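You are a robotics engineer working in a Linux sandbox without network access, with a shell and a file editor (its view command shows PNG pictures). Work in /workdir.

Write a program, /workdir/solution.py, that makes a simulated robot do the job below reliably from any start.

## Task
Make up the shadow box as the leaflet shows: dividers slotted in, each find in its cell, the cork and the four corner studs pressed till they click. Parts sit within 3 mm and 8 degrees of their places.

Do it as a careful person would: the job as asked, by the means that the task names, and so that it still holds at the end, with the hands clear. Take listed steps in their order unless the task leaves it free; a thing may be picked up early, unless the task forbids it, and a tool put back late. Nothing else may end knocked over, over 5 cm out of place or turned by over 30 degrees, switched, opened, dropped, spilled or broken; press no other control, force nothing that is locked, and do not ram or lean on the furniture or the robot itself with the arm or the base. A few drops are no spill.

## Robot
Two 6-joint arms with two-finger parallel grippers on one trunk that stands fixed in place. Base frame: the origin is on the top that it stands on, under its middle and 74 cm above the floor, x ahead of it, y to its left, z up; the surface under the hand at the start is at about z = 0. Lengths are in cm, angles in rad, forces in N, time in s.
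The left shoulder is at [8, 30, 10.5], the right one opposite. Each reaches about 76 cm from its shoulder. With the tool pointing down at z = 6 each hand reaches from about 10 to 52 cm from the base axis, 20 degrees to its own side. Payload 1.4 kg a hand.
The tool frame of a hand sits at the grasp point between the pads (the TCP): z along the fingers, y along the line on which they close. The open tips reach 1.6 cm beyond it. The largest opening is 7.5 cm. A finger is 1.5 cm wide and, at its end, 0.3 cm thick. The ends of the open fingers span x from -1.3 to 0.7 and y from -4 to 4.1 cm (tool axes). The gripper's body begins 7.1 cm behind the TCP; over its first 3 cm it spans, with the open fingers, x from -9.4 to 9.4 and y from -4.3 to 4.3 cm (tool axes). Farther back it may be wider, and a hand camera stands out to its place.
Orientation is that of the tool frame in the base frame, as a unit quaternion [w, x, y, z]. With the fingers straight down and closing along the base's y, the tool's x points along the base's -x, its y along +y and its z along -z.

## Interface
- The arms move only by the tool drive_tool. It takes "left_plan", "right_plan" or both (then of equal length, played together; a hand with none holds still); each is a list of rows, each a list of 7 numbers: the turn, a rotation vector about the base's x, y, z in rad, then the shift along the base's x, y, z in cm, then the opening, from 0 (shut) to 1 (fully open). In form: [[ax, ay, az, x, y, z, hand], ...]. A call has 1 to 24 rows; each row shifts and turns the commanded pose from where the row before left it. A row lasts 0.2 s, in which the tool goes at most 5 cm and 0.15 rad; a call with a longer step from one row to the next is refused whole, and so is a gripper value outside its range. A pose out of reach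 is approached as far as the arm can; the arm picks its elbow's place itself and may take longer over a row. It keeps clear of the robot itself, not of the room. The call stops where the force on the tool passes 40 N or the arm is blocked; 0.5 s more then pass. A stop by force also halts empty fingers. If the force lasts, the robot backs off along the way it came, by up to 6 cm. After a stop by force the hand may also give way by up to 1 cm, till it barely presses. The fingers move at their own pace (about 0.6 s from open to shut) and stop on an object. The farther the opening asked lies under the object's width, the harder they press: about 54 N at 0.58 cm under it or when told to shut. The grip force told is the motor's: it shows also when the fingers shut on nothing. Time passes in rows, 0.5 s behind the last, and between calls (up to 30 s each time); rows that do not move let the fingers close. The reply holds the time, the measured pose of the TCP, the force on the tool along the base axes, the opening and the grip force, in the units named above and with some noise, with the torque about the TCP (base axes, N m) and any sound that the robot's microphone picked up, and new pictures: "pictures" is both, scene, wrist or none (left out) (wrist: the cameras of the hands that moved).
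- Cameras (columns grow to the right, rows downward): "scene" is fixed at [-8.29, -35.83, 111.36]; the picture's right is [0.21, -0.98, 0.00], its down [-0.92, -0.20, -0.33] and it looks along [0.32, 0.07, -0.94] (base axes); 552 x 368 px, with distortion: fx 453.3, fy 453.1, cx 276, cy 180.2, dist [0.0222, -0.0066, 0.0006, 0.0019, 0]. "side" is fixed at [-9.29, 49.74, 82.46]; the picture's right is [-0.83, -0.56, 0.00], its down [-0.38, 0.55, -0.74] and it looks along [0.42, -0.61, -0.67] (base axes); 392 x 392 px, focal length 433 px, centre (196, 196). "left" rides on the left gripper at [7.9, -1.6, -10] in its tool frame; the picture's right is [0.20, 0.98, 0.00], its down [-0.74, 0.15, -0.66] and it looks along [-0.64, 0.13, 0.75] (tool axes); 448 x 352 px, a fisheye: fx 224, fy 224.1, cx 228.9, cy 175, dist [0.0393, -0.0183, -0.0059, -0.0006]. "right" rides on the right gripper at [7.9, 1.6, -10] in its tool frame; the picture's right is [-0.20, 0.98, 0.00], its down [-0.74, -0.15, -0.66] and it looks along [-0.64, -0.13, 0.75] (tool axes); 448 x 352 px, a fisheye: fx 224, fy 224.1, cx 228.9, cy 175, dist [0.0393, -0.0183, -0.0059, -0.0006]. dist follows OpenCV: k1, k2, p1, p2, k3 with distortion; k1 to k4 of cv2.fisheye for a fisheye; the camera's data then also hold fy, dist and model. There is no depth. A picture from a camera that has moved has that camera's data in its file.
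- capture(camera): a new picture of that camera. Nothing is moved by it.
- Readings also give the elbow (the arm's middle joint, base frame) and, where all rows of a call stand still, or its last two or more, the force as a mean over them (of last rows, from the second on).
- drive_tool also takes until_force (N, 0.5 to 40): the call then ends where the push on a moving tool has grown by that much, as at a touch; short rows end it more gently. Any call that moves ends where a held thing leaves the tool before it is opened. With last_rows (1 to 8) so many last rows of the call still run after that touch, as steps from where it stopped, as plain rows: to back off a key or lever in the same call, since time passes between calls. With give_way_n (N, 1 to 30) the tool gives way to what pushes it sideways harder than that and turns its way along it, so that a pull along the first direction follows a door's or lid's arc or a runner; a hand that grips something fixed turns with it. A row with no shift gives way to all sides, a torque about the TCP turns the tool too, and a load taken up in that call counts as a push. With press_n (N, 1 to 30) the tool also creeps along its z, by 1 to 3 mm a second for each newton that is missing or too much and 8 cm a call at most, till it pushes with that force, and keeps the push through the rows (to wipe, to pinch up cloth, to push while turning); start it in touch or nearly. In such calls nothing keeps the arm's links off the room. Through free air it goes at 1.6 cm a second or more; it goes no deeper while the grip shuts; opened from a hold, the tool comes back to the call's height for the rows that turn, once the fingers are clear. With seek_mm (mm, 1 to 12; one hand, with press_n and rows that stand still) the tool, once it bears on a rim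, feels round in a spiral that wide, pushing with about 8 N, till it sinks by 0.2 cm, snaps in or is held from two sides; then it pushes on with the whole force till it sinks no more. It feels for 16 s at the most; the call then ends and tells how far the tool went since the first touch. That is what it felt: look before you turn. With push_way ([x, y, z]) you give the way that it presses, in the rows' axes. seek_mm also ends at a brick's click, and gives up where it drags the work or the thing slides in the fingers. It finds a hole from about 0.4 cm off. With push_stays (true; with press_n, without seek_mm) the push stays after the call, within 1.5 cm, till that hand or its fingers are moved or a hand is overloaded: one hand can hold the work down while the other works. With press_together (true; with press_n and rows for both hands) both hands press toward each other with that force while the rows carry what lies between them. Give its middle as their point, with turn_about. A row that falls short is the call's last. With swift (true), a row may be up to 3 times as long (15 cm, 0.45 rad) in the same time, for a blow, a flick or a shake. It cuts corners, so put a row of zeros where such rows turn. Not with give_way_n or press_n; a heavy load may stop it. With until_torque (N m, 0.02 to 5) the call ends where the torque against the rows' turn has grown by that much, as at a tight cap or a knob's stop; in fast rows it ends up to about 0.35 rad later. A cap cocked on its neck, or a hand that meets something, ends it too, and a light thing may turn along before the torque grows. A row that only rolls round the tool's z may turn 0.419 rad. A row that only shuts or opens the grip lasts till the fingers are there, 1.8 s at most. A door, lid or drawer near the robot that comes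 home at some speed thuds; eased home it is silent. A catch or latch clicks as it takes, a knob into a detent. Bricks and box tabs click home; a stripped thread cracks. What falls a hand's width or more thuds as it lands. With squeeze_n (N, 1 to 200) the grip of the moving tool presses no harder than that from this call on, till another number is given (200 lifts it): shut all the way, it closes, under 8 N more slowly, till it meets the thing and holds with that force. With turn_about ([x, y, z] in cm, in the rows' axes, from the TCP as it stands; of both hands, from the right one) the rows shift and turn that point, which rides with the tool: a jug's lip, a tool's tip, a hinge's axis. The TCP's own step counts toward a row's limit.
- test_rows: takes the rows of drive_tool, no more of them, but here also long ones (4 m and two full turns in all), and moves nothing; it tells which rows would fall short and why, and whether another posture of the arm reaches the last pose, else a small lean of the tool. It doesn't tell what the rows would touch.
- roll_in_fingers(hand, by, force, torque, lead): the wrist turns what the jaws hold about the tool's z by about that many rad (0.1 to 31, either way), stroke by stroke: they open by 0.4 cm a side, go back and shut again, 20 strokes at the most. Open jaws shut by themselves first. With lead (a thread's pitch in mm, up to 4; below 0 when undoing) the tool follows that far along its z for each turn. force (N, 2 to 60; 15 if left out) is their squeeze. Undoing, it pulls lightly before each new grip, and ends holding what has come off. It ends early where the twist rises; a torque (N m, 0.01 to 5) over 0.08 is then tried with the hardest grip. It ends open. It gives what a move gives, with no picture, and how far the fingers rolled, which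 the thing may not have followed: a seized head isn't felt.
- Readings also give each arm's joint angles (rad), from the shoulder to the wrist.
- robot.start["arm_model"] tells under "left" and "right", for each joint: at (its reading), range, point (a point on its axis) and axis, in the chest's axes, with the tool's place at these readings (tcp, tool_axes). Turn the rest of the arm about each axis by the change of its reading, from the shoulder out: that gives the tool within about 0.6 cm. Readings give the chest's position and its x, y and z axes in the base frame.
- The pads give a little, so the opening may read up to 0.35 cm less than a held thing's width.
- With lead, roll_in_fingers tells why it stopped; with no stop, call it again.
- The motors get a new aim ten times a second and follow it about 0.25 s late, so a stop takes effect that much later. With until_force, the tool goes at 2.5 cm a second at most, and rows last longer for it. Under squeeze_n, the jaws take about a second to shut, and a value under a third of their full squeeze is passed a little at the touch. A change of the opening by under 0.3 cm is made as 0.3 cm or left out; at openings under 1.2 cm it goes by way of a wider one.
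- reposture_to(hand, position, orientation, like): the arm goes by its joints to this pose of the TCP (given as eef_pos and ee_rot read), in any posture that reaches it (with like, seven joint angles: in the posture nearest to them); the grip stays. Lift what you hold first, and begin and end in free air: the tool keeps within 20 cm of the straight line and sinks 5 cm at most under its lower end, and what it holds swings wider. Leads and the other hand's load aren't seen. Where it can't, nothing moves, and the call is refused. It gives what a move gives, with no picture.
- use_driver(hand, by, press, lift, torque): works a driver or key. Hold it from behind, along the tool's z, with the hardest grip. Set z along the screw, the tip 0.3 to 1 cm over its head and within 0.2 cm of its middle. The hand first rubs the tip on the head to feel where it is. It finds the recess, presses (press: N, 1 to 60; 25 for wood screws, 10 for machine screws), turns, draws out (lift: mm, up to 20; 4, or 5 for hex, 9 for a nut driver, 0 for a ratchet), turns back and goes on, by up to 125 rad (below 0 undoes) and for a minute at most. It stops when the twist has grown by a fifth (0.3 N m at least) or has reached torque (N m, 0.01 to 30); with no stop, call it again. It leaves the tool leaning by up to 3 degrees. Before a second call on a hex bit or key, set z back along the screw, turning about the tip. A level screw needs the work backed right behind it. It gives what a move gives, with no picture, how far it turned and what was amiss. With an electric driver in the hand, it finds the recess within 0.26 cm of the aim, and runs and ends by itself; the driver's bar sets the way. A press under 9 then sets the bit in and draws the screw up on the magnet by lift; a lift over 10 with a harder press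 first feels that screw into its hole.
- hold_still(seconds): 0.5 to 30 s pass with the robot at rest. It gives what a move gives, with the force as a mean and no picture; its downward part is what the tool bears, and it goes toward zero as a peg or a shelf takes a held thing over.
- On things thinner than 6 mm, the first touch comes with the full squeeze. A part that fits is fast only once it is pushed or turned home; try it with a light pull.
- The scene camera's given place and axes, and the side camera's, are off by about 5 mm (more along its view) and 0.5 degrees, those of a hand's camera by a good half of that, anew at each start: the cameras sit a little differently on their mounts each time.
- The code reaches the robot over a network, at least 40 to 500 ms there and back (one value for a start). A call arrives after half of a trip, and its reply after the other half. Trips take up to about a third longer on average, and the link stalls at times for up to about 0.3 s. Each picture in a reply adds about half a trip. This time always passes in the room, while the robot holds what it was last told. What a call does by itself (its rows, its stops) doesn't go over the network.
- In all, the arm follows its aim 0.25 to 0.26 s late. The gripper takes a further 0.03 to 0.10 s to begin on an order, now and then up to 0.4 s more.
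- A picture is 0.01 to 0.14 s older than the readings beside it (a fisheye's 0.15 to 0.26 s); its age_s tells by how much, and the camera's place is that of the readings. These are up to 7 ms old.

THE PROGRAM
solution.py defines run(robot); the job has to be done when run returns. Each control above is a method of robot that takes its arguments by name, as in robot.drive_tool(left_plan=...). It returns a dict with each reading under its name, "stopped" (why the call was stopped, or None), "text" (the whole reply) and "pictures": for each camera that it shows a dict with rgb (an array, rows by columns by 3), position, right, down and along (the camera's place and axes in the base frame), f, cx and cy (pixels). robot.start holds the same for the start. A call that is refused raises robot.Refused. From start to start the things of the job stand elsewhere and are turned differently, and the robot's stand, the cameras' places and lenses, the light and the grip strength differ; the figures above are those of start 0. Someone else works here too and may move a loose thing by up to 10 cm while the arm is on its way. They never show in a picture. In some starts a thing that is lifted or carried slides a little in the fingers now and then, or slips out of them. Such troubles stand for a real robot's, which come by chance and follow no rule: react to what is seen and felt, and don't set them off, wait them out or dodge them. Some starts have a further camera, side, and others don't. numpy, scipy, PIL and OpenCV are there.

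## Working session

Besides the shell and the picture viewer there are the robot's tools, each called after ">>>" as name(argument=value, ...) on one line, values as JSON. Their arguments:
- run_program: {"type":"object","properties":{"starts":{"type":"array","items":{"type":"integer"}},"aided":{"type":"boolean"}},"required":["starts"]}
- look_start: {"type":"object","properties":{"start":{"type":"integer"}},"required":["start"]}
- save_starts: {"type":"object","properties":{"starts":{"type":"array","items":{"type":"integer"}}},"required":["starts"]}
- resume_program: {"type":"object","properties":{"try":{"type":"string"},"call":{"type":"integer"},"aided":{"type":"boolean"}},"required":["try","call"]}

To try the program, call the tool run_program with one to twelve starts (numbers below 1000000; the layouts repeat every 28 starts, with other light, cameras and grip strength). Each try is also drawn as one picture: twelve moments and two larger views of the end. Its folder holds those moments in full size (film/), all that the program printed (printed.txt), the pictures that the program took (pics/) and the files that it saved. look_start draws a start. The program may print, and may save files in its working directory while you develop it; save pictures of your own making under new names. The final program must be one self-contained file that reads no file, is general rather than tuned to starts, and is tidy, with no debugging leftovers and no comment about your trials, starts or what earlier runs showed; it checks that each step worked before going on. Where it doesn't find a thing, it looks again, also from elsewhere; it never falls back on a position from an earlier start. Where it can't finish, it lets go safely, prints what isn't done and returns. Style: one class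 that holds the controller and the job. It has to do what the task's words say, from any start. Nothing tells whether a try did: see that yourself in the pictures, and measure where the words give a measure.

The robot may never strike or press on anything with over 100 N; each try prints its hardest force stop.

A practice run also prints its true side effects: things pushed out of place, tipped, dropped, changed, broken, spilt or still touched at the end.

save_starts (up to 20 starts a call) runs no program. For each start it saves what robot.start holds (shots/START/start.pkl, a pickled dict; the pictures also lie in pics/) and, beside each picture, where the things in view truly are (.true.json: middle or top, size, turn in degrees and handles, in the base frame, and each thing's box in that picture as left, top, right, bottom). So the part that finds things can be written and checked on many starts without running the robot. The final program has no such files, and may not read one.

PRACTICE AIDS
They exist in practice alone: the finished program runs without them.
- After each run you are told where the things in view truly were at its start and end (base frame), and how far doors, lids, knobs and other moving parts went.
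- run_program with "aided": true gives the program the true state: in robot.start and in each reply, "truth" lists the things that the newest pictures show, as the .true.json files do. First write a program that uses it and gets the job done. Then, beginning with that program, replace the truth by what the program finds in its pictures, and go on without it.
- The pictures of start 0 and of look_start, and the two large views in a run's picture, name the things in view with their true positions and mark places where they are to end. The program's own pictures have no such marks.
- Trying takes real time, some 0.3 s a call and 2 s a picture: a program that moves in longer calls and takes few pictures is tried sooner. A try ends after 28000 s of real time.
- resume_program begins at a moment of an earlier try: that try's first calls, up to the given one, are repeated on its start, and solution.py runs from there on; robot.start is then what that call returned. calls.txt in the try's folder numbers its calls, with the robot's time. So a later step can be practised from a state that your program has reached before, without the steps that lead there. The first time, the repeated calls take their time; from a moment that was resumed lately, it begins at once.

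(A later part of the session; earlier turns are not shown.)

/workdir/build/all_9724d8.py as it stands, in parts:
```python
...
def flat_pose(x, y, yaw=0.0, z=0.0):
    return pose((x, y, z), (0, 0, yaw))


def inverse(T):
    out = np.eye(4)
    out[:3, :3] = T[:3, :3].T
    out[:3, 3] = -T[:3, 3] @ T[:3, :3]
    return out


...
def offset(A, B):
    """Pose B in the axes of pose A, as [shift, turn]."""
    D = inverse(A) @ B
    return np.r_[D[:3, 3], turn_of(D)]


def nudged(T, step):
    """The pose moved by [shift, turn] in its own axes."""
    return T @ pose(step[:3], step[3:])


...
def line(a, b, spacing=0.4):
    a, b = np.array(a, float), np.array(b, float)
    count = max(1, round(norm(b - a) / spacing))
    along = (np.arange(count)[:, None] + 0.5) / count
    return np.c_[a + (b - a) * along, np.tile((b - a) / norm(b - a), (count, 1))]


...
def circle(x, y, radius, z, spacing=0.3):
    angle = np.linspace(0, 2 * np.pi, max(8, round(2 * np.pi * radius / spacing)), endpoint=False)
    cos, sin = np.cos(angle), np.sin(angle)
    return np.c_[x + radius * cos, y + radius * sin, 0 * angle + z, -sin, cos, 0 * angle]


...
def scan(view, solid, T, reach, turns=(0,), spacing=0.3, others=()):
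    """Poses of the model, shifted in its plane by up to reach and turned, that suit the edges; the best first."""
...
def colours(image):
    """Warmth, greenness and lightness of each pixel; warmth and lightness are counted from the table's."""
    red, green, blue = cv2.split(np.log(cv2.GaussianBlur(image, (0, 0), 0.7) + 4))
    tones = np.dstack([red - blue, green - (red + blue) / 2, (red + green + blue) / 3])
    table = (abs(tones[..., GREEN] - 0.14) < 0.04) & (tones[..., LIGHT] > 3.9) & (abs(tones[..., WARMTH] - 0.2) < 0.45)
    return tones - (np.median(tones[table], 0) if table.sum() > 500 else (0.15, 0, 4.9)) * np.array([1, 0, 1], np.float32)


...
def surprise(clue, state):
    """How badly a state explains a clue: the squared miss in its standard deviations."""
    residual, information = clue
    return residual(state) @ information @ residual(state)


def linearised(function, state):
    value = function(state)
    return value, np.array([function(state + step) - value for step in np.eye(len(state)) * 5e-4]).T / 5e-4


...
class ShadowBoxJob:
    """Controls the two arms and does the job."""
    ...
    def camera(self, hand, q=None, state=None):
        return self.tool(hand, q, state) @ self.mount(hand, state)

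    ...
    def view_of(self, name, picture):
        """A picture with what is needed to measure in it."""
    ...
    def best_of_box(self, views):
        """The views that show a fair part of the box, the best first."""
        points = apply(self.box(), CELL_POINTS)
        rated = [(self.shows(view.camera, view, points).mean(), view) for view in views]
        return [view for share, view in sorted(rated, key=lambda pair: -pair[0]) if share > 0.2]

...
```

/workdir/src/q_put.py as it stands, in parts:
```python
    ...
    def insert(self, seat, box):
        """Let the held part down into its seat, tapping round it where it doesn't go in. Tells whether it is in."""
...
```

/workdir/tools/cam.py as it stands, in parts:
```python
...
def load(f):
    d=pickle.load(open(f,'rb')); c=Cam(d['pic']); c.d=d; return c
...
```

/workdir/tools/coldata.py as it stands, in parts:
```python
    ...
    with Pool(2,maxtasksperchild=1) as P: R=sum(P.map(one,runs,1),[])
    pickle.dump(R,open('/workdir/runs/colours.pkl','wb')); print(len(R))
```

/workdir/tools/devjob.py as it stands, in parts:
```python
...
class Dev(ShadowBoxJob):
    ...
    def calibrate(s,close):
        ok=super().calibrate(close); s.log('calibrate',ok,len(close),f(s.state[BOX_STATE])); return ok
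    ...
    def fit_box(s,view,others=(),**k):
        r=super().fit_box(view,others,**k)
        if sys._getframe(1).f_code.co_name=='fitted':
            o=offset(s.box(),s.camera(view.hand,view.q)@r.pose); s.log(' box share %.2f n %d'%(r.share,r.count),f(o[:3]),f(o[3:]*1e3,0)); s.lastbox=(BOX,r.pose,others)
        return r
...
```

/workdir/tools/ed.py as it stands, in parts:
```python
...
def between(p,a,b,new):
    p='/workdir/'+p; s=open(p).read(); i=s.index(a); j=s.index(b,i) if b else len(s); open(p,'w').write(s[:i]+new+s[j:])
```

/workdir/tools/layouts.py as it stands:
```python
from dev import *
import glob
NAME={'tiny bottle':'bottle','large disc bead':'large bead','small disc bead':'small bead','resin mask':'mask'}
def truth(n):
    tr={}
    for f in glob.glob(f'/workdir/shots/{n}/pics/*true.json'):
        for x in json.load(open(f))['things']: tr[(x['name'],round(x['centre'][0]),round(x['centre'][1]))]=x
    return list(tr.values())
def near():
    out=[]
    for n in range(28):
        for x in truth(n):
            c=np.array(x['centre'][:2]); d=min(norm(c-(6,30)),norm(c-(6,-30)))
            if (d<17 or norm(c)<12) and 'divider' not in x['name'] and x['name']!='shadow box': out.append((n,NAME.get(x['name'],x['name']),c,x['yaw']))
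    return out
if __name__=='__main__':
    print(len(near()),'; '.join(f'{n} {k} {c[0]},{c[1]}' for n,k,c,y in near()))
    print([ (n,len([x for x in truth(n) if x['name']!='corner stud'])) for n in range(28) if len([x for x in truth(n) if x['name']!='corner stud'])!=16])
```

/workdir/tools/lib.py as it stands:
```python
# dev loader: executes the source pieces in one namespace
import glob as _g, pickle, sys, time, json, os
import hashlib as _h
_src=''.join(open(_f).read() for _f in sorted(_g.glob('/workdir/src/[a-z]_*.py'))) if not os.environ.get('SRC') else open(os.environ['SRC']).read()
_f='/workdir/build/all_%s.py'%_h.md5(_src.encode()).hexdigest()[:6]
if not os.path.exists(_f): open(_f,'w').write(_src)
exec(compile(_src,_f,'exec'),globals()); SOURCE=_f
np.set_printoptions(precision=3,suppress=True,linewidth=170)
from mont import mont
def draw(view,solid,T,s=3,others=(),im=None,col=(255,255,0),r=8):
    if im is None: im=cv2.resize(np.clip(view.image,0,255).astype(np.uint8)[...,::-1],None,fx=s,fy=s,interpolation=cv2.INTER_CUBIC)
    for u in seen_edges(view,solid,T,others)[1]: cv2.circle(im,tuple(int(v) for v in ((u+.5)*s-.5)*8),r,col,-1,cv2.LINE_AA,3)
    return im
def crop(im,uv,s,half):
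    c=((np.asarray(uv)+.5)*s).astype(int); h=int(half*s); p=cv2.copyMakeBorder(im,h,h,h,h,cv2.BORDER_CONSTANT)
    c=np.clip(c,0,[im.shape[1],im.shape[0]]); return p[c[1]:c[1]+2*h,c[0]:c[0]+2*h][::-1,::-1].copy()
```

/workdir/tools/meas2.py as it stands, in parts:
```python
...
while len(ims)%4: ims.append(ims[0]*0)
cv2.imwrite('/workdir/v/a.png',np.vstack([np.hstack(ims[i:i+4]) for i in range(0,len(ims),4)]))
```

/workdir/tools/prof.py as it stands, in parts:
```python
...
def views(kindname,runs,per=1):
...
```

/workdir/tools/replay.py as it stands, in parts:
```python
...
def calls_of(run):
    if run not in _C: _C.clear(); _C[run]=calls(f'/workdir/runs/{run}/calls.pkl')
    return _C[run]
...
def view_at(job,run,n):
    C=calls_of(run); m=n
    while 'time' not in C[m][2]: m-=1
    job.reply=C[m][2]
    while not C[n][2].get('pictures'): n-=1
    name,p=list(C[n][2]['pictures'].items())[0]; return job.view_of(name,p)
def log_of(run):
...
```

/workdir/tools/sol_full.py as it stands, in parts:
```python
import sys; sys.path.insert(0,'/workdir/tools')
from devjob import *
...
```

```bash
cd /workdir/tools; cat > /tmp/p.py <<'EOF'
import sys; sys.path.insert(0,'/workdir/tools')
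from dev import *
R=pickle.load(open('/workdir/runs/colours.pkl','rb'))
ims=[]
for k in KINDS:
    A=np.array([r[3:] for r in R if r[0]==k.name],float)
    im=np.full((250,360,3),255,np.uint8); px=lambda w,g:(int(180+w*95),int(125-g*170))
    for w in (-1.5,-1,-.5,0,.5,1,1.5): cv2.line(im,px(w,-1),px(w,1),(220,)*3)
    for g in (-.6,-.4,-.2,0,.2,.4,.6): cv2.line(im,px(-2,g),px(2,g),(220,)*3)
    for a in A: cv2.circle(im,px(a[2],a[3]),2,(0,0,255) if a[4]<-1.5 else (0,160,0) if a[1]<20 else (255,0,0),-1)
    w,g=k.colour; cv2.ellipse(im,px(w,g),(int(95*1.37*(.12+.27*abs(w))),int(170*1.37*(.04+.2*abs(g)))),0,0,360,(0,0,0))
    cv2.circle(im,px(0,.14),4,(0,0,0),1)
    cv2.putText(im,k.name+' %d'%len(A),(3,14),0,.5,(0,0,0),1); ims.append(im)
    print(k.name,'w',np.percentile(A[:,2],[1,10,50,90,99]).round(2),'g',np.percentile(A[:,3],[1,10,50,90,99]).round(2),'l',np.percentile(A[:,4]-A[:,7],[1,10,50,90,99]).round(2))
while len(ims)%4: ims.append(ims[0]*0)
cv2.imwrite('/workdir/v/a.png',np.vstack([np.hstack(ims[i:i+4]) for i in range(0,len(ims),4)]))
EOF
python /tmp/p.py
```

```text
long divider w [0.32 0.38 0.43 0.47 0.5 ] g [0.06 0.07 0.08 0.1  0.13] l [0.19 0.26 0.55 0.87 0.94]
short divider w [0.3  0.35 0.42 0.49 0.59] g [0.04 0.05 0.07 0.09 0.11] l [0.19 0.35 0.63 1.01 1.26]
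bottle w [-1.21 -1.05 -0.83 -0.35 -0.18] g [-0.17 -0.13 -0.1  -0.07 -0.  ] l [-1.43 -0.73 -0.49  0.    0.49]
teal spool w [-1.04 -0.98 -0.87 -0.72 -0.69] g [0.32 0.35 0.41 0.47 0.5 ] l [-0.23 -0.13 -0.01  0.09  0.13]
red spool w [0.78 0.85 1.01 1.13 1.18] g [-0.51 -0.5  -0.45 -0.39 -0.35] l [-0.31 -0.22 -0.12 -0.03  0.01]
cork w [0.55 0.64 0.69 0.74 0.86] g [0.1  0.11 0.12 0.14 0.16] l [-0.11  0.05  0.12  0.2   0.23]
large bead w [0.27 0.48 0.92 1.12 1.28] g [-0.06 -0.03  0.04  0.09  0.12] l [-0.22  0.01  0.1   0.3   0.4 ]
large cog w [0.34 0.56 0.82 0.93 0.95] g [0.11 0.15 0.24 0.28 0.3 ] l [0.07 0.09 0.16 0.33 0.39]
small bead w [-0.02 -0.    0.04  0.07  0.13] g [0.19 0.28 0.45 0.51 0.56] l [-0.21 -0.18 -0.09  0.13  0.38]
small cog w [-0.11 -0.08 -0.06 -0.05  0.02] g [-0.    0.    0.01  0.03  0.03] l [0.25 0.37 0.42 0.46 0.5 ]
thimble w [-0.17 -0.13 -0.03  0.03  0.07] g [-0.    0.01  0.02  0.05  0.07] l [-0.18  0.03  0.35  0.54  0.83]
domino w [-0.13 -0.1  -0.    0.09  0.18] g [-0.    0.01  0.03  0.05  0.06] l [-0.17  0.5   0.57  0.68  0.71]
mask w [0.04 0.05 0.07 0.08 0.17] g [-0.01 -0.    0.01  0.03  0.03] l [-0.74 -0.33 -0.19 -0.12 -0.02]
corner stud w [0.32 0.43 0.62 0.92 1.15] g [0.13 0.16 0.21 0.29 0.35] l [-0.35 -0.25 -0.1   0.13  0.36]
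```

View /workdir/v/a.png

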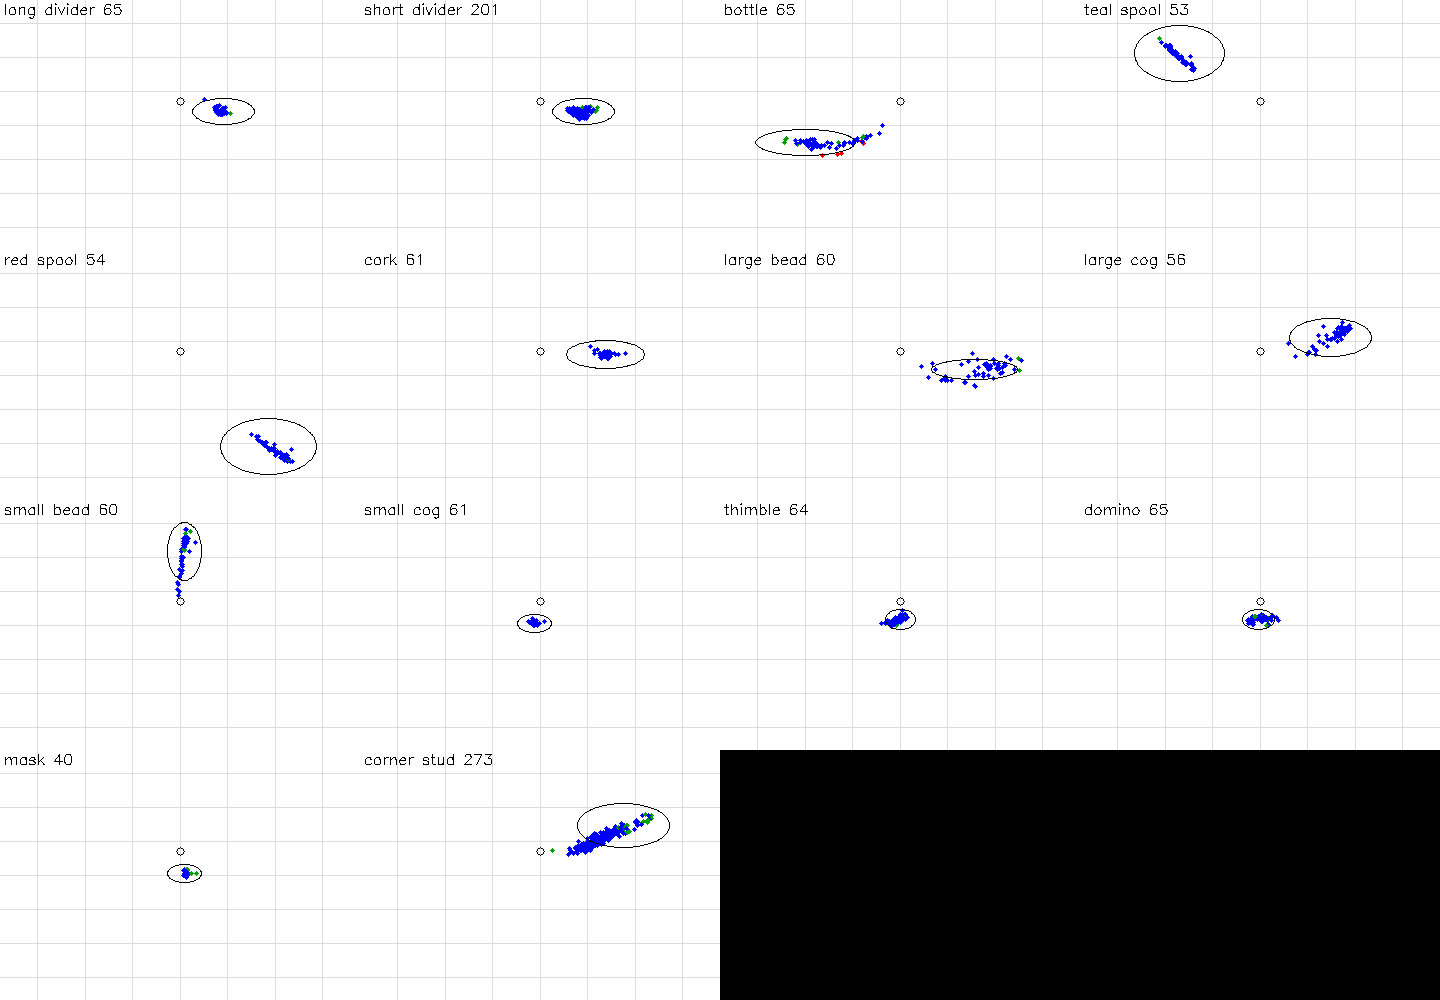

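```bash
cd /workdir/tools; sed -i 's/r.measure (\.\*) \\d/r'"'"'measure ([a-z ]*) \\d/' coldata.py; grep -n "re.match" coldata.py; python coldata.py; python /tmp/p.py
```

```text
22:        m=re.match(r'measure ([a-z ]*) \d\.\d\d',s)
1948
long divider w [0.34 0.38 0.44 0.55 0.74] g [0.06 0.07 0.08 0.1  0.12] l [-0.09  0.19  0.46  0.86  0.93]
short divider w [0.31 0.36 0.44 0.56 0.68] g [0.04 0.05 0.07 0.1  0.11] l [0.12 0.34 0.59 0.97 1.24]
bottle w [-1.33 -1.21 -0.97 -0.36 -0.08] g [-0.17 -0.13 -0.1  -0.07 -0.01] l [-1.65 -1.11 -0.62 -0.13  0.46]
teal spool w [-1.07 -1.04 -0.91 -0.73 -0.69] g [0.32 0.36 0.43 0.5  0.52] l [-0.53 -0.2  -0.03  0.09  0.16]
red spool w [0.79 0.86 1.05 1.17 1.29] g [-0.56 -0.51 -0.46 -0.4  -0.36] l [-0.59 -0.27 -0.13 -0.03  0.01]
cork w [0.57 0.65 0.71 0.76 0.83] g [0.09 0.1  0.12 0.14 0.15] l [-0.2  -0.04  0.1   0.18  0.23]
large bead w [0.3  0.63 1.05 1.35 1.55] g [-0.06 -0.02  0.05  0.09  0.13] l [-0.05 -0.    0.07  0.27  0.45]
large cog w [0.36 0.58 0.85 0.98 1.02] g [0.11 0.15 0.25 0.28 0.3 ] l [-0.05  0.07  0.14  0.35  0.48]
small bead w [-0.02 -0.    0.05  0.1   0.25] g [0.19 0.28 0.47 0.54 0.56] l [-0.22 -0.18 -0.1   0.12  0.37]
small cog w [-0.11 -0.08 -0.06 -0.03  0.07] g [-0.    0.    0.01  0.03  0.03] l [0.17 0.36 0.42 0.48 0.51]
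thimble w [-0.15 -0.1   0.    0.05  0.16] g [-0.    0.    0.03  0.05  0.06] l [-0.3  -0.14  0.19  0.56  0.93]
domino w [-0.12 -0.08  0.08  0.17  0.3 ] g [0.   0.02 0.04 0.06 0.06] l [-0.13  0.28  0.56  0.71  0.91]
mask w [0.04 0.05 0.08 0.26 0.3 ] g [-0.01 -0.    0.01  0.03  0.03] l [-0.74 -0.46 -0.2   0.02  0.18]
corner stud w [0.34 0.48 0.86 1.21 1.45] g [0.13 0.17 0.26 0.35 0.42] l [-0.67 -0.26 -0.07  0.26  0.49]
```

```bash
cd /workdir/tools; head -12 ../runs/019_start21/log.txt | cut -c1-200; cat > /tmp/p.py <<'EOF'
import sys; sys.path.insert(0,'/workdir/tools')
from replay import *
from layouts import truth
print([ (x['centre'],x['yaw']) for x in truth(21) if x['name']=='shadow box'])
C=calls_of('019_start21')
print([(n,list(C[n][2]['pictures'])[0][0]) for n in range(1,102) if C[n][2].get('pictures')])
EOF
python /tmp/p.py; cat dev.py; cat findtest.py
```

```text
#0 t0 /workdir/build/all_9724d8.py
#52 t110 calibrate False 9 [26.71 20.44 4.75 0.00]
#75 t172 calibrate False 9 [26.76 20.62 4.76 -0.00]
#98 t236 calibrate False 9 [26.71 20.63 4.76 -0.00]
#98 t236 STOCK missing []
#98 t236 PLAN long divider left lean 0 cost 1.1 from [20 49] to [27 21] 
#103 t278  measure long divider 0.68 [-0.21 0.01 0.12 0.00]
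#104 t280  settle True n 1 err [0.11 0.02 0.10] 
#105 t280  measure long divider 0.71 [0.04 0.01 -0.09 -0.00]
#106 t283  settle True n 1 err [-0.05 0.01 0.03] 
#107 t284  close True 0.28 52.1 [0.06 0.00 0.00]
#108 t286  glide rise  err [0.00 -0.10 -0.52] F [-2 -2 -2] 
[([27.8, 20.3, 2.1], -88.0)]
[(4, 'l'), (6, 'l'), (8, 'l'), (10, 'l'), (13, 'l'), (17, 'r'), (19, 'r'), (21, 'r'), (23, 'r'), (25, 'r'), (27, 'r'), (30, 'r'), (32, 'r'), (34, 'r'), (36, 'r'), (40, 'l'), (42, 'l'), (44, 'l'), (47, 'l'), (52, 'r'), (54, 'r'), (56, 'r'), (58, 'r'), (60, 'r'), (64, 'l'), (66, 'l'), (68, 'l'), (70, 'l'), (75, 'r'), (77, 'r'), (79, 'r'), (81, 'r'), (83, 'r'), (87, 'l'), (89, 'l'), (91, 'l'), (93, 'l'), (98, 'r')]
# dev helpers: recording robot wrapper and replay
from lib import *
class Rec:
    """wraps the robot, logs calls and replies (with pictures) to calls.pkl"""
    def __init__(s,robot):
        s.r=robot; s.Refused=robot.Refused; s.f=open('calls.pkl','wb'); s.start=robot.start; s.n=0; s.truth={}
        pickle.dump(('start',{},robot.start),s.f); s.f.flush()
    def __getattr__(s,name):
        def call(**k):
            r=getattr(s.r,name)(**k); s.n+=1; pickle.dump((name,k,r),s.f); s.f.flush(); return r
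        return call
def calls(path):
    f=open(path,'rb'); out=[]
    while True:
        try: out.append(pickle.load(f))
        except (EOFError,pickle.UnpicklingError): return out
class Fake:
    """kinematic stand-in that returns the start pictures"""
    class Refused(Exception): pass
    def __init__(s,n):
        s.start=pickle.load(open(f'/workdir/shots/{n}/start.pkl','rb')); s.pics=dict(s.start['pictures']); s.d=dict(s.start); s.t=0
        s.T={h:pose_from_reading(s.d[h+'_eef_pos'],s.d[h+'_ee_rot']) for h in HANDS}
    def drive_tool(s,pictures=None,**k):
        from scipy.spatial.transform import Rotation as R
        for h in HANDS:
            for r in k.get(h+'_plan',[]):
                assert norm(r[:3])<=.15 and norm(r[3:6])<=5
                T=s.T[h].copy(); T[:3,:3]=pose(turn=r[:3])[:3,:3]@T[:3,:3]; T[:3,3]+=r[3:6]; s.T[h]=T; s.t+=.2
                if joint_margin(joints_for(h,T))<0: print('LIMIT',h,joints_for(h,T))
            s.d[h+'_eef_pos']=s.T[h][:3,3].tolist(); s.d[h+'_ee_rot']=np.roll(R.from_matrix(s.T[h][:3,:3]).as_quat(),1).tolist()
        s.t+=.8
        return {**s.d,'time':s.t,'stopped':None,'text':'','pictures':dict(s.pics) if pictures else {}}
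    def capture(s,camera): return {'pictures':dict(s.pics)}
class Replay:
    """returns the recorded replies in order, whatever is asked"""
    class Refused(Exception): pass
        s.c=calls(path); s.start=s.c[0][2]; s.i=0
    def __getattr__(s,name):
        def call(**k):
            s.i+=1
            assert s.c[s.i][0]==name,(s.i,s.c[s.i][0],name)
            return s.c[s.i][2]
        return call
def load_views(run):
    """a job with all recorded pictures as views (uncalibrated)"""
    R=Replay(f'/workdir/runs/{run}/calls.pkl'); job=ShadowBoxJob(R); job.views=[]
    for i,(name,k,r) in enumerate(R.c):
        if name!='capture': job.reply=r
        for n,p in (r.get('pictures') or {}).items():
            v=job.view_of(n,p); v.call=i; v.name=n; v.truth=r.get('truth'); v.reply=job.reply; job.views.append(v)
    job.calls=R.c
    return job
def bgr(view): return np.clip(view.image,0,255).astype(np.uint8)[...,::-1].copy()
def calibrated(run,fresh=False):
    job=load_views(run); f=f'/workdir/runs/{run}/cal.pkl'
    if os.path.exists(f) and not fresh: job.state,job.covariance,job.leaflet,job.table=pickle.load(open(f,'rb'))
    else:
        allv=job.views; job.views=allv[:23]; job.map_room(); box=find_box(job.views); job.state[BOX_STATE]=*box[:2,3],yaw_of(box),0
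        job.views=allv; job.calibrate(); job.views=allv[:23]; job.map_room(); job.views=allv
        pickle.dump((job.state,job.covariance,job.leaflet,job.table),open(f,'wb'))
    for v in job.views:
        if v.hand: v.camera=job.camera(v.hand,v.q); v.gripper=(inverse(job.mount(v.hand)),v.gripper[1])
    return job
import sys; sys.path.insert(0,'/workdir/tools')
from dev import *
NAME={'tiny bottle':'bottle','large disc bead':'large bead','small disc bead':'small bead','resin mask':'mask'}
def truths(C):
    tr={}
    for c in C:
        for x in c[2].get('truth') or []: tr[(x['name'],round(x['centre'][0]),round(x['centre'][1]))]=x
    return list(tr.values())
if __name__=='__main__':
  for run in sys.argv[1:]:
    job=calibrated(run); views=[v for v in job.views[:23] if v.hand]; t=time.process_time()
    job.rack=find_rack(views,job.open_table(GRID,4))
    import linecache
    log={}
    def tracer(fr,ev,arg):
        if fr.f_code.co_name!='search': return None
        def loc(fr,ev,arg):
            if ev=='return': log[fr.f_locals['kind'].name]=sorted([round(float(r),2) for r,_ in fr.f_locals['rated']])[::-1]
            return loc
        return loc
    sys.settrace(tracer); ok=job.take_stock(views); sys.settrace(None)
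    print(run,ok,'cpu %.0f'%(time.process_time()-t),'rack',job.rack[:2,3],round(yaw_of(job.rack)/DEG)); tr=truths(job.calls); s=''
    for k in KINDS:
        e=[]
        for p in job.parts:
            if p.kind is not k: continue
            xs=[x for x in tr if NAME.get(x['name'],x['name'])==k.name]
            if p.pose is None: e.append('NONE')
            elif 'stud' in k.name: e.append('%.0f,%.0f'%tuple(p.pose[:2,3]))
            else:
                x=min(xs,key=lambda x:norm(p.pose[:2,3]-x['centre'][:2])); e.append('%.1f'%norm(p.pose[:2,3]-x['centre'][:2])+('/%.0f'%(wrap(yaw_of(p.pose)-x['yaw']*DEG,k.period)/DEG) if k.period else ''))
        s+=f' | {k.name} '+' '.join(e)+' '+str(log[k.name][:len(k.goals)+1]).replace(' ','').replace('0.','.')
    print(s)
```

```bash
cd /workdir/tools; cat > caltest.py <<'EOF'
# caltest.py RUN [first close call, last] : redo the calibration from a run's pictures
from replay import *
def load(run,last):
    C=calls_of(run); job=ShadowBoxJob(Record(start=C[0][2])); job.robot=None
    job.views=[job.view_of(n,p) for n,p in C[0][2]['pictures'].items()]
    for v in job.views: v.n=0
    for n in range(1,last+1):
        if C[n][2].get('pictures'): v=view_at(job,run,n); v.n=n; job.views.append(v)
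    return job
if __name__=='__main__':
    run,a,b=sys.argv[1],int(sys.argv[2]),int(sys.argv[3]); job=load(run,b); close=[v for v in job.views if v.n>=a]
    print(job.calibrate(close),job.state[BOX_STATE])
    for h in HANDS: print(h,job.state[ERRORS[h]],job.state[MOUNT[h]])
    ims=[]
    for v in job.best_of_box([v for v in job.views if v.hand]):
        f=job.fit_box(v); print(v.n,v.hand,'share %.2f n %d'%(f.share,f.count),'surprise %.0f'%surprise(f.clue,job.state),f.clue[0](job.state))
        if v.n>=a: ims.append(cv2.resize(draw(v,BOX,f.pose,2,r=6),None,fx=.55,fy=.55,interpolation=cv2.INTER_AREA)[::-1,::-1])
    while len(ims)%3: ims.append(ims[0]*0)
    cv2.imwrite('/workdir/v/a.png',np.vstack([np.hstack(ims[i:i+3]) for i in range(0,len(ims),3)]))
EOF
python caltest.py 019_start21 30 52
```

```text
False [26.705 20.435  4.749  0.002]
left [ 0.007 -0.004  0.009  0.027  0.013 -0.012  0.009 -0.002  0.005  0.016] [-0.088 -0.203  0.091 -0.002  0.     0.001]
right [0. 0. 0. 0. 0. 0. 0. 0. 0. 0.] [ 0.075  0.229  0.298 -0.001  0.001  0.001]
40 left share 0.82 n 615 surprise 10 [-0.097  0.068  0.006  0.009  0.009  0.003]
52 right share 0.34 n 269 surprise 2535 [ 3.029  0.03  -0.261 -0.021 -0.075  0.055]
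30 right share 0.33 n 259 surprise 2415 [ 3.017 -0.038 -0.287 -0.017 -0.077  0.054]
42 left share 0.81 n 611 surprise 5 [-0.035  0.083 -0.088  0.007  0.003 -0.003]
13 left share 0.84 n 558 surprise 10 [ 0.023 -0.046  0.191  0.007 -0.01  -0.002]
44 left share 0.76 n 474 surprise 2 [-0.031  0.046 -0.002  0.005 -0.001 -0.003]
25 right share 0.40 n 281 surprise 3252 [ 5.622 -1.222  0.248 -0.031 -0.082  0.047]
47 left share 0.76 n 388 surprise 3 [-0.008  0.02  -0.056  0.002  0.005  0.004]
36 right share 0.42 n 179 surprise 2419 [ 2.352 -2.156 -1.182 -0.016 -0.123  0.019]
10 left share 0.77 n 388 surprise 3 [-0.068 -0.062  0.011  0.003  0.011  0.003]
34 right share 0.44 n 114 surprise 2459 [ 3.531 -1.749 -1.23  -0.003 -0.137  0.021]
32 right share 0.37 n 230 surprise 3305 [ 4.866 -1.834  0.93  -0.101 -0.066  0.112]
0 left share 0.80 n 179 surprise 2 [ 0.078 -0.04   0.047  0.    -0.005  0.001]
27 right share 0.78 n 253 surprise 1404 [ 1.985 -1.382 -3.144 -0.019 -0.092  0.056]
4 left share 0.83 n 292 surprise 5 [ 0.127  0.067  0.177  0.003 -0.007  0.   ]
```

View /workdir/v/a.png

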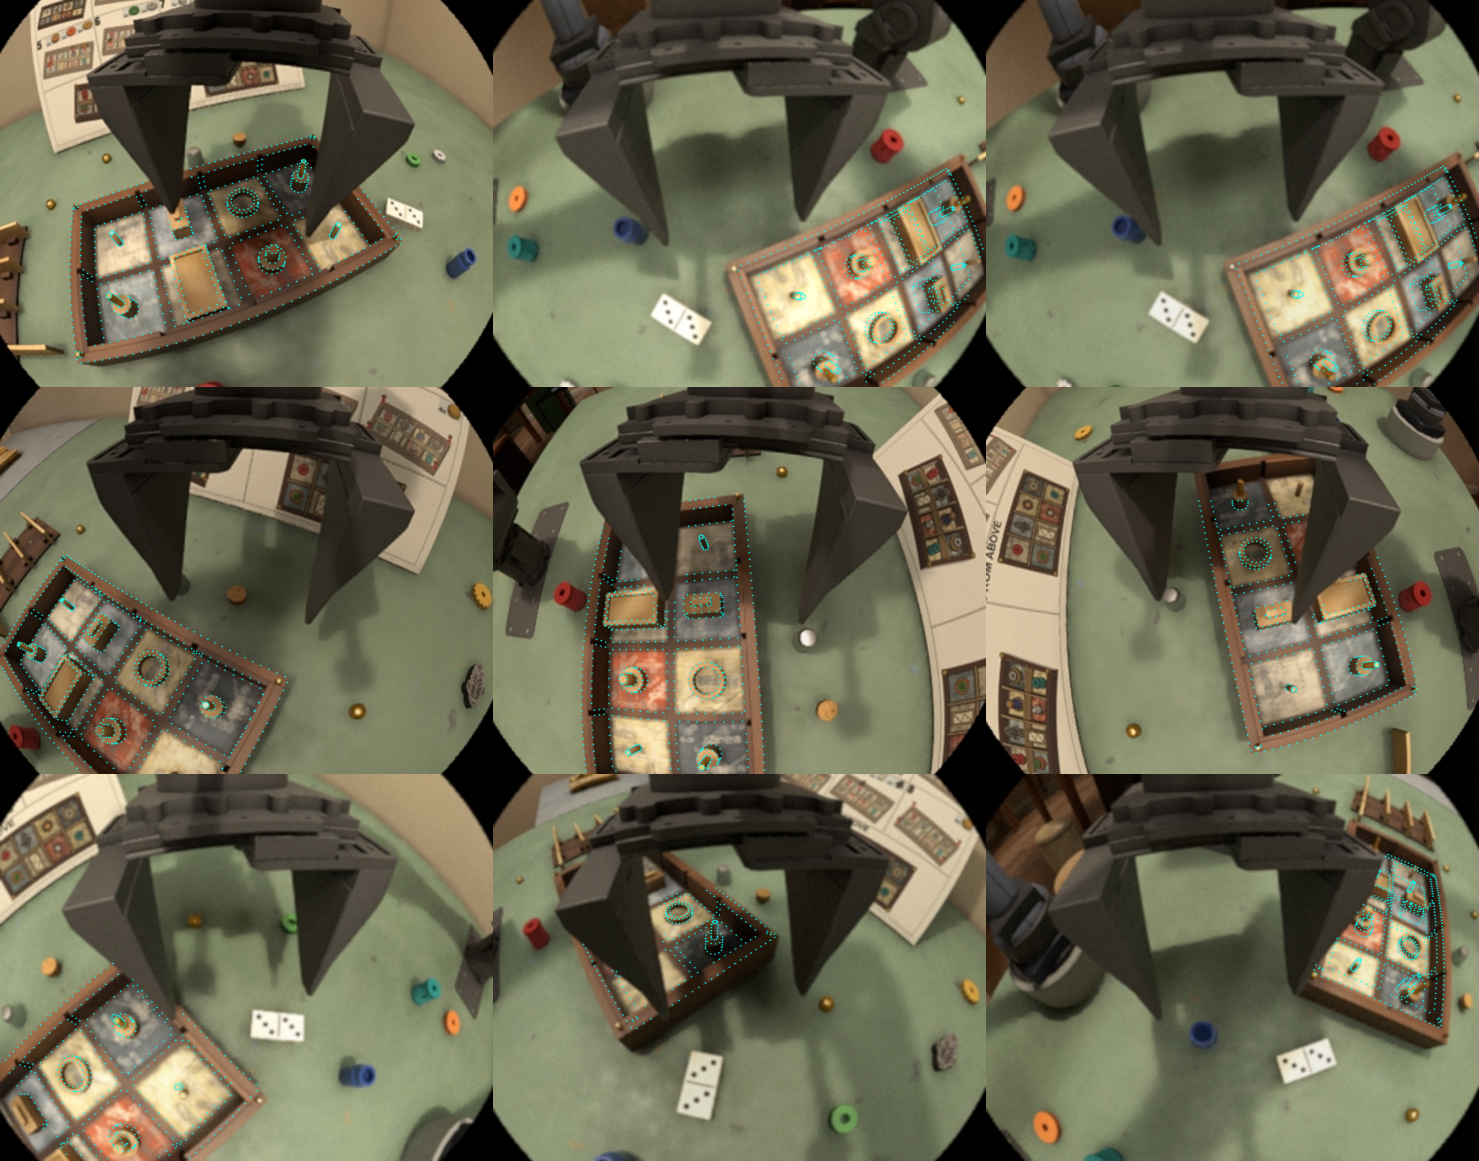

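```bash
cd /workdir/tools; cat > /tmp/p.py <<'EOF'
import sys; sys.path.insert(0,'/workdir/tools')
from caltest import *
job=load('019_start21',52); close=[v for v in job.views if v.n>=30]
job.calibrate(close)
for v in job.views:
    if v.hand=='right' and v.n in (25,27,30,32,34,36):
        guess=inverse(job.camera(v.hand,v.q))@job.box()
        _,J=linearised(lambda st: offset(guess,inverse(job.camera(v.hand,v.q,st))@job.box(st)),job.state); spread=J@job.covariance@J.T+np.diag(ARM_NOISE**2)
        doubt=np.sqrt(np.trace(spread[:3,:3])+100*np.trace(spread[3:,3:]))
        starts=scan(v,BOX,guess,min(11,2*doubt),np.arange(-10,11,2.5)*DEG,.4)[:1+round(doubt)]
        s=''
        for R in [(8,6,5,4,3,2,1.5),(8,8,8,6,6,6,5,4,3,2,1.5),(14,12,10,8,8,6,6,5,4,3,2,1.5),(8,6,5,4,3,2,1.5)*2,(8,6,5,4,3,2,1.5)*3]:
            s+=' | '+' '.join('%.2f'%fit(v,BOX,guess,spread*4,R,st).share for st in starts)
        print(v.n,'doubt %.1f'%doubt,s)
EOF
python /tmp/p.py
```

```text
25 doubt 3.6  | 0.40 0.41 0.36 0.33 0.27 | 0.41 0.41 0.40 0.35 0.40 | 0.40 0.40 0.40 0.41 0.41 | 0.40 0.41 0.41 0.35 0.35 | 0.40 0.41 0.40 0.74 0.35
27 doubt 3.8  | 0.39 0.78 0.77 0.34 0.39 | 0.36 0.76 0.77 0.35 0.37 | 0.36 0.77 0.77 0.36 0.37 | 0.39 0.77 0.77 0.33 0.38 | 0.39 0.77 0.77 0.34 0.37
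30 doubt 3.3  | 0.28 0.33 0.32 0.31 | 0.37 0.31 0.33 0.74 | 0.74 0.32 0.31 0.74 | 0.36 0.30 0.33 0.37 | 0.74 0.30 0.32 0.74
32 doubt 3.4  | 0.25 0.36 0.29 0.37 | 0.31 0.36 0.30 0.37 | 0.27 0.35 0.27 0.32 | 0.32 0.33 0.30 0.37 | 0.33 0.35 0.29 0.37
34 doubt 3.3  | 0.30 0.43 0.32 0.37 | 0.35 0.48 0.37 0.32 | 0.33 0.37 0.33 0.38 | 0.33 0.51 0.29 0.32 | 0.35 0.60 0.34 0.39
36 doubt 3.3  | 0.30 0.31 0.42 0.30 | 0.49 0.48 0.57 0.30 | 0.48 0.70 0.70 0.50 | 0.47 0.28 0.50 0.30 | 0.70 0.46 0.70 0.29
```

```bash
cd /workdir/tools; cat > /tmp/e.py <<'EOF'
import sys; sys.path.insert(0,'/workdir/tools')
from ed import *
between('/workdir/src/m_job.py','        guess = guess @ flat_pose(0, 0, np.pi * flipped)\n','        trust = np.linalg.inv(np.linalg.inv(found','''        guess, fits = guess @ flat_pose(0, 0, np.pi * flipped), []
        draws = np.random.default_rng(0).multivariate_normal(np.zeros(6), spread, int(6 * np.sqrt(spread[2, 2]))) * (0, 0, 1.3, 1.3, 1.3, 0)
        for step in [np.zeros(6), *draws, *-draws]:
            starts = scan(view, BOX, nudged(guess, step), min(11, 2 * doubt), np.arange(-10, 11, 2.5) * DEG, 0.4) if doubt > 0.5 else []
            fits += [fit(view, BOX, guess, spread * 4, (8, 8, 6, 6, 5, 4, 3, 2, 1.5), start, others)
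                     for start in starts[:2 if fits else 1 + round(doubt)] or [guess]]
            found = max(fits, key=lambda each: each.count * each.share)
            if found.share > 0.55 or doubt < 1.5:
                break
''')
EOF
cat ed.py; python /tmp/e.py; sed -n '/def fit_box/,/return found/p' ../src/m_job.py; time python caltest.py 019_start21 30 52
```

```text
def sub(p,a,b,count=1):
    p='/workdir/'+p; s=open(p).read(); assert a in s,(p,a); open(p,'w').write(s.replace(a,b,count))
def between(p,a,b,new):
    p='/workdir/'+p; s=open(p).read(); i=s.index(a); j=s.index(b,i) if b else len(s); open(p,'w').write(s[:i]+new+s[j:])
    def fit_box(self, view, others=(), flipped=False):
        """Fit the box in a hand's picture. The result also holds the clue that this gives on the state."""
        def expected(state):
            return inverse(self.camera(view.hand, view.q, state)) @ self.box(state)

        guess = expected(self.state)
        _, J = linearised(lambda state: offset(guess, expected(state)), self.state)
        from_tool = inverse(self.tool(view.hand, view.q)) @ self.box()
        _, K = linearised(lambda step: offset(from_tool, nudged(np.eye(4), step) @ from_tool), np.zeros(6))
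        noise = K @ np.diag(ARM_NOISE ** 2) @ K.T
        spread = J @ self.covariance @ J.T + noise
        doubt = np.sqrt(np.trace(spread[:3, :3]) + 100 * np.trace(spread[3:, 3:]))
        guess = guess @ flat_pose(0, 0, np.pi * flipped)
        starts = [guess] if doubt < 0.5 else scan(view, BOX, guess, min(11, 2 * doubt), np.arange(-10, 11, 2.5) * DEG, 0.4)[:1 + round(doubt)]
        fits = [fit(view, BOX, guess, spread * 4, (8, 6, 5, 4, 3, 2, 1.5), start, others) for start in starts or [guess]]
        found = max(fits, key=lambda each: each.count * each.share)
        trust = np.linalg.inv(np.linalg.inv(found.information + 1e-3 * np.eye(6)) * 4 + noise)
        found.clue = lambda state: offset(found.pose, expected(state)), trust
        found.good = found.share > 0.55 and found.count > 70
        return found
False [26.705 20.435  4.749  0.002]
left [ 0.007 -0.004  0.009  0.027  0.013 -0.012  0.009 -0.002  0.005  0.016] [-0.088 -0.203  0.091 -0.002  0.     0.001]
right [0. 0. 0. 0. 0. 0. 0. 0. 0. 0.] [ 0.075  0.229  0.298 -0.001  0.001  0.001]
40 left share 0.82 n 615 surprise 10 [-0.097  0.068  0.006  0.009  0.009  0.003]
52 right share 0.34 n 269 surprise 2535 [ 3.029  0.03  -0.261 -0.021 -0.075  0.055]
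30 right share 0.33 n 259 surprise 2415 [ 3.017 -0.038 -0.287 -0.017 -0.077  0.054]
42 left share 0.81 n 611 surprise 5 [-0.035  0.083 -0.088  0.007  0.003 -0.003]
13 left share 0.84 n 558 surprise 10 [ 0.023 -0.046  0.191  0.007 -0.01  -0.002]
44 left share 0.76 n 474 surprise 2 [-0.031  0.046 -0.002  0.005 -0.001 -0.003]
25 right share 0.40 n 281 surprise 3252 [ 5.622 -1.222  0.248 -0.031 -0.082  0.047]
47 left share 0.76 n 388 surprise 3 [-0.008  0.02  -0.056  0.002  0.005  0.004]
36 right share 0.42 n 179 surprise 2419 [ 2.352 -2.156 -1.182 -0.016 -0.123  0.019]
10 left share 0.77 n 388 surprise 3 [-0.068 -0.062  0.011  0.003  0.011  0.003]
34 right share 0.44 n 114 surprise 2459 [ 3.531 -1.749 -1.23  -0.003 -0.137  0.021]
32 right share 0.37 n 230 surprise 3305 [ 4.866 -1.834  0.93  -0.101 -0.066  0.112]
0 left share 0.80 n 179 surprise 2 [ 0.078 -0.04   0.047  0.    -0.005  0.001]
27 right share 0.78 n 253 surprise 1404 [ 1.985 -1.382 -3.144 -0.019 -0.092  0.056]
4 left share 0.83 n 292 surprise 5 [ 0.127  0.067  0.177  0.003 -0.007  0.   ]Traceback (most recent call last):
  File "/tmp/e.py", line 3, in <module>
    between('/workdir/src/m_job.py','        guess = guess @ flat_pose(0, 0, np.pi * flipped)\n','        trust = np.linalg.inv(np.linalg.inv(found','''        guess, fits = guess @ flat_pose(0, 0, np.pi * flipped), []
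    ~~~~~~~^^^^^^^^^^^^^^^^^^^^^^^^^^^^^^^^^^^^^^^^^^^^^^^^^^^^^^^^^^^^^^^^^^^^^^^^^^^^^^^^^^^^^^^^^^^^^^^^^^^^^^^^^^^^^^^^^^^^^^^^^^^^^^^^^^^^^^^^^^^^^^^^^^^^^^^^^^^^^^^^^^^^^^^^^^^^^^^^^^^^^^^^^^^^^^^^^^^^^^^^^^^^^^^
            draws = np.random.default_rng(0).multivariate_normal(np.zeros(6), spread, int(6 * np.sqrt(spread[2, 2]))) * (0, 0, 1.3, 1.3, 1.3, 0)
            ^^^^^^^^^^^^^^^^^^^^^^^^^^^^^^^^^^^^^^^^^^^^^^^^^^^^^^^^^^^^^^^^^^^^^^^^^^^^^^^^^^^^^^^^^^^^^^^^^^^^^^^^^^^^^^^^^^^^^^^^^^^^^^^^^^^^
    ...<6 lines>...
                    break
                    ^^^^^
    ''')
    ^^^^
  File "/workdir/tools/ed.py", line 4, in between
    p='/workdir/'+p; s=open(p).read(); i=s.index(a); j=s.index(b,i) if b else len(s); open(p,'w').write(s[:i]+new+s[j:])
                       ~~~~^^^
FileNotFoundError: [Errno 2] No such file or directory: '/workdir//workdir/src/m_job.py'

real	0m32.644s
user	0m32.373s
sys	0m0.448s
```

```bash
cd /workdir/tools; sed -i "s#'/workdir/src/#'src/#; s/ \* (0, 0, 1.3, 1.3, 1.3, 0)/ * 1.3/" /tmp/e.py; python /tmp/e.py;  time python caltest.py 019_start21 30 52
```

```text
True [26.527 20.023  4.731 -0.005]
left [ 0.027 -0.003  0.008  0.027  0.013 -0.011  0.009 -0.002  0.006  0.016] [-0.087 -0.202  0.092 -0.002  0.     0.001]
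right [-0.015  0.034  0.023  0.071  0.004 -0.057 -0.011 -0.005 -0.005  0.004] [-0.011  0.27   0.292  0.003  0.007  0.   ]
40 left share 0.82 n 615 surprise 10 [-0.086  0.073  0.005  0.009  0.008  0.003]
42 left share 0.81 n 611 surprise 5 [-0.035  0.091 -0.09   0.007  0.003 -0.003]
52 right share 0.73 n 547 surprise 17 [ 0.118  0.16  -0.163  0.014 -0.005 -0.005]
30 right share 0.73 n 536 surprise 13 [ 0.094  0.114 -0.175  0.012 -0.003 -0.003]
13 left share 0.84 n 558 surprise 10 [ 0.029 -0.062  0.189  0.007 -0.01  -0.001]
44 left share 0.76 n 474 surprise 2 [-0.021  0.043 -0.004  0.005 -0.001 -0.002]
25 right share 0.73 n 493 surprise 4 [-0.045 -0.019  0.129  0.009  0.003 -0.002]
47 left share 0.76 n 389 surprise 3 [-0.001  0.019 -0.056  0.001  0.005  0.004]
10 left share 0.77 n 387 surprise 3 [-0.056 -0.039  0.012  0.003  0.011  0.003]
32 right share 0.80 n 481 surprise 14 [-0.057 -0.085  0.065  0.017 -0.003 -0.   ]
36 right share 0.69 n 290 surprise 6 [-0.002 -0.009  0.091  0.011 -0.005  0.002]
34 right share 0.69 n 193 surprise 6 [-0.009 -0.031  0.091  0.011 -0.002  0.004]
0 left share 0.78 n 176 surprise 2 [ 0.078 -0.048  0.043 -0.    -0.004  0.001]
4 left share 0.83 n 292 surprise 5 [ 0.132  0.048  0.192  0.003 -0.008  0.   ]
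real	0m36.432s
user	0m35.888s
sys	0m0.672s
```

```bash
cd /workdir/tools; cat > /tmp/p.py <<'EOF'
import sys; sys.path.insert(0,'/workdir/tools')
from replay import *
for d in sorted(glob.glob('/workdir/runs/01[89]*')):
    run=os.path.basename(d); L=log_of(run); s=''; pos=None; tilts=[]
    for n,t,k,h in L:
        m=re.match(r'PLAN .* lean (\d+) .* from \[(\S+) (\S+)\]',t)
        if m: pos=(int(m[2]),int(m[3])); lean=m[1]; first=True
        m=re.match(r'table (\S+)',t)
        if m and first and n<620 and m[1]!='None' and abs(float(m[1]))>.25: s+=f' {h[0]}{lean}{pos}:{m[1]}'.replace(', ',','); first=False
        m=re.match(r'box share \S+ n (\d+) \[.*\] \[(.*)\]',t)
        if m and int(m[1])>150: tilts.append([float(x) for x in m[2].split()])
    print(run[4:],np.median(tilts,0),' '.join(dict.fromkeys(s.split())))
EOF
python /tmp/p.py
cat > calstress.py <<'EOF'
from caltest import *
rng=np.random.default_rng(int(sys.argv[1]))
for run in sys.argv[2:]:
    last=[n for n,t,k,h in log_of(run) if t.startswith('calibrate')][0]; job=load(run,last); close=job.views[-9:]
    d={h:rng.normal(0,.025,6) for h in HANDS}
    for v in job.views:
        if v.hand: v.q=v.q+d[v.hand]; v.camera=job.camera(v.hand,v.q)
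    t=time.process_time(); ok=job.calibrate(close)
    print(run,ok,job.state[BOX_STATE],[l for n,l,k,h in log_of(run) if l.startswith('calibrate')][0][10:],'max err',[abs(job.state[ERRORS[h]]).max().round(2) for h in HANDS],'cpu %.0f'%(time.process_time()-t),flush=True)
EOF
(python calstress.py 1 019_start12 019_start13 019_start14 019_start15 019_start16 019_start18 019_start19 019_start20 019_start22 018_start1 018_start3 017_start4 017_start5 017_start10 017_start11 017_start17 > /tmp/calstress.txt 2>&1 &)
```

```text
start1 [-5.  3. -1.] r10(41,4):0.29
start3 [-1.  1.  1.] r30(51,-6):-0.59 l0(6,-7):0.45 r0(38,-10):-0.47
start12 [3. 3. 0.] r0(8,-48):0.29 r10(42,-61):0.42 l30(46,18):-0.28 l45(53,9):-0.41
start13 [-2.  1.  0.] 
start14 [-1.5  0.   0. ] l20(35,18):0.48
start15 [-5. -2.  0.] l0(16,4):0.36 l0(6,-14):0.98 l0(6,-15):0.97 l0(6,-15):0.95 l0(6,-15):0.94 l0(6,-15):0.93 l0(6,-15):0.91 l0(15,-7):0.61 l0(15,-7):0.62 l0(15,-7):0.63 l0(15,-7):0.6 l10(24,-12):0.57 l10(24,-12):0.58 l10(24,-12):0.6 l10(24,-12):0.59 l10(24,-12):0.61 l10(25,-12):0.61 l30(36,-18):0.53 l20(22,-19):0.53
start16 [-4.5  1.   0. ] l10(40,30):-0.34 l20(41,7):-0.34 l30(14,26):-0.29 l30(35,18):-0.31 l30(35,18):-0.33
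start18 [-4.  1.  0.] r0(38,-51):-0.27 r10(47,-45):-0.36 r0(43,-6):-0.3 r0(39,-24):-0.31 r0(40,-2):-0.28
start19 [-1. -1.  0.] l10(2,-17):0.29
start20 [-4. -1.  0.] 
start21 [-4. -4.  1.] l0(15,1):0.4 l10(14,-13):0.63 l10(14,-13):0.67 l10(14,-13):0.65 l10(14,-13):0.64 l10(14,-13):0.69
start22 [-3.   1.5  0. ] l0(31,38):0.51 l0(14,-12):0.26 r0(33,-37):-0.37 l0(12,7):0.29 r20(40,-13):-0.48 l38(6,-17):0.68 l20(9,-3):0.39 l0(40,29):-0.34
```

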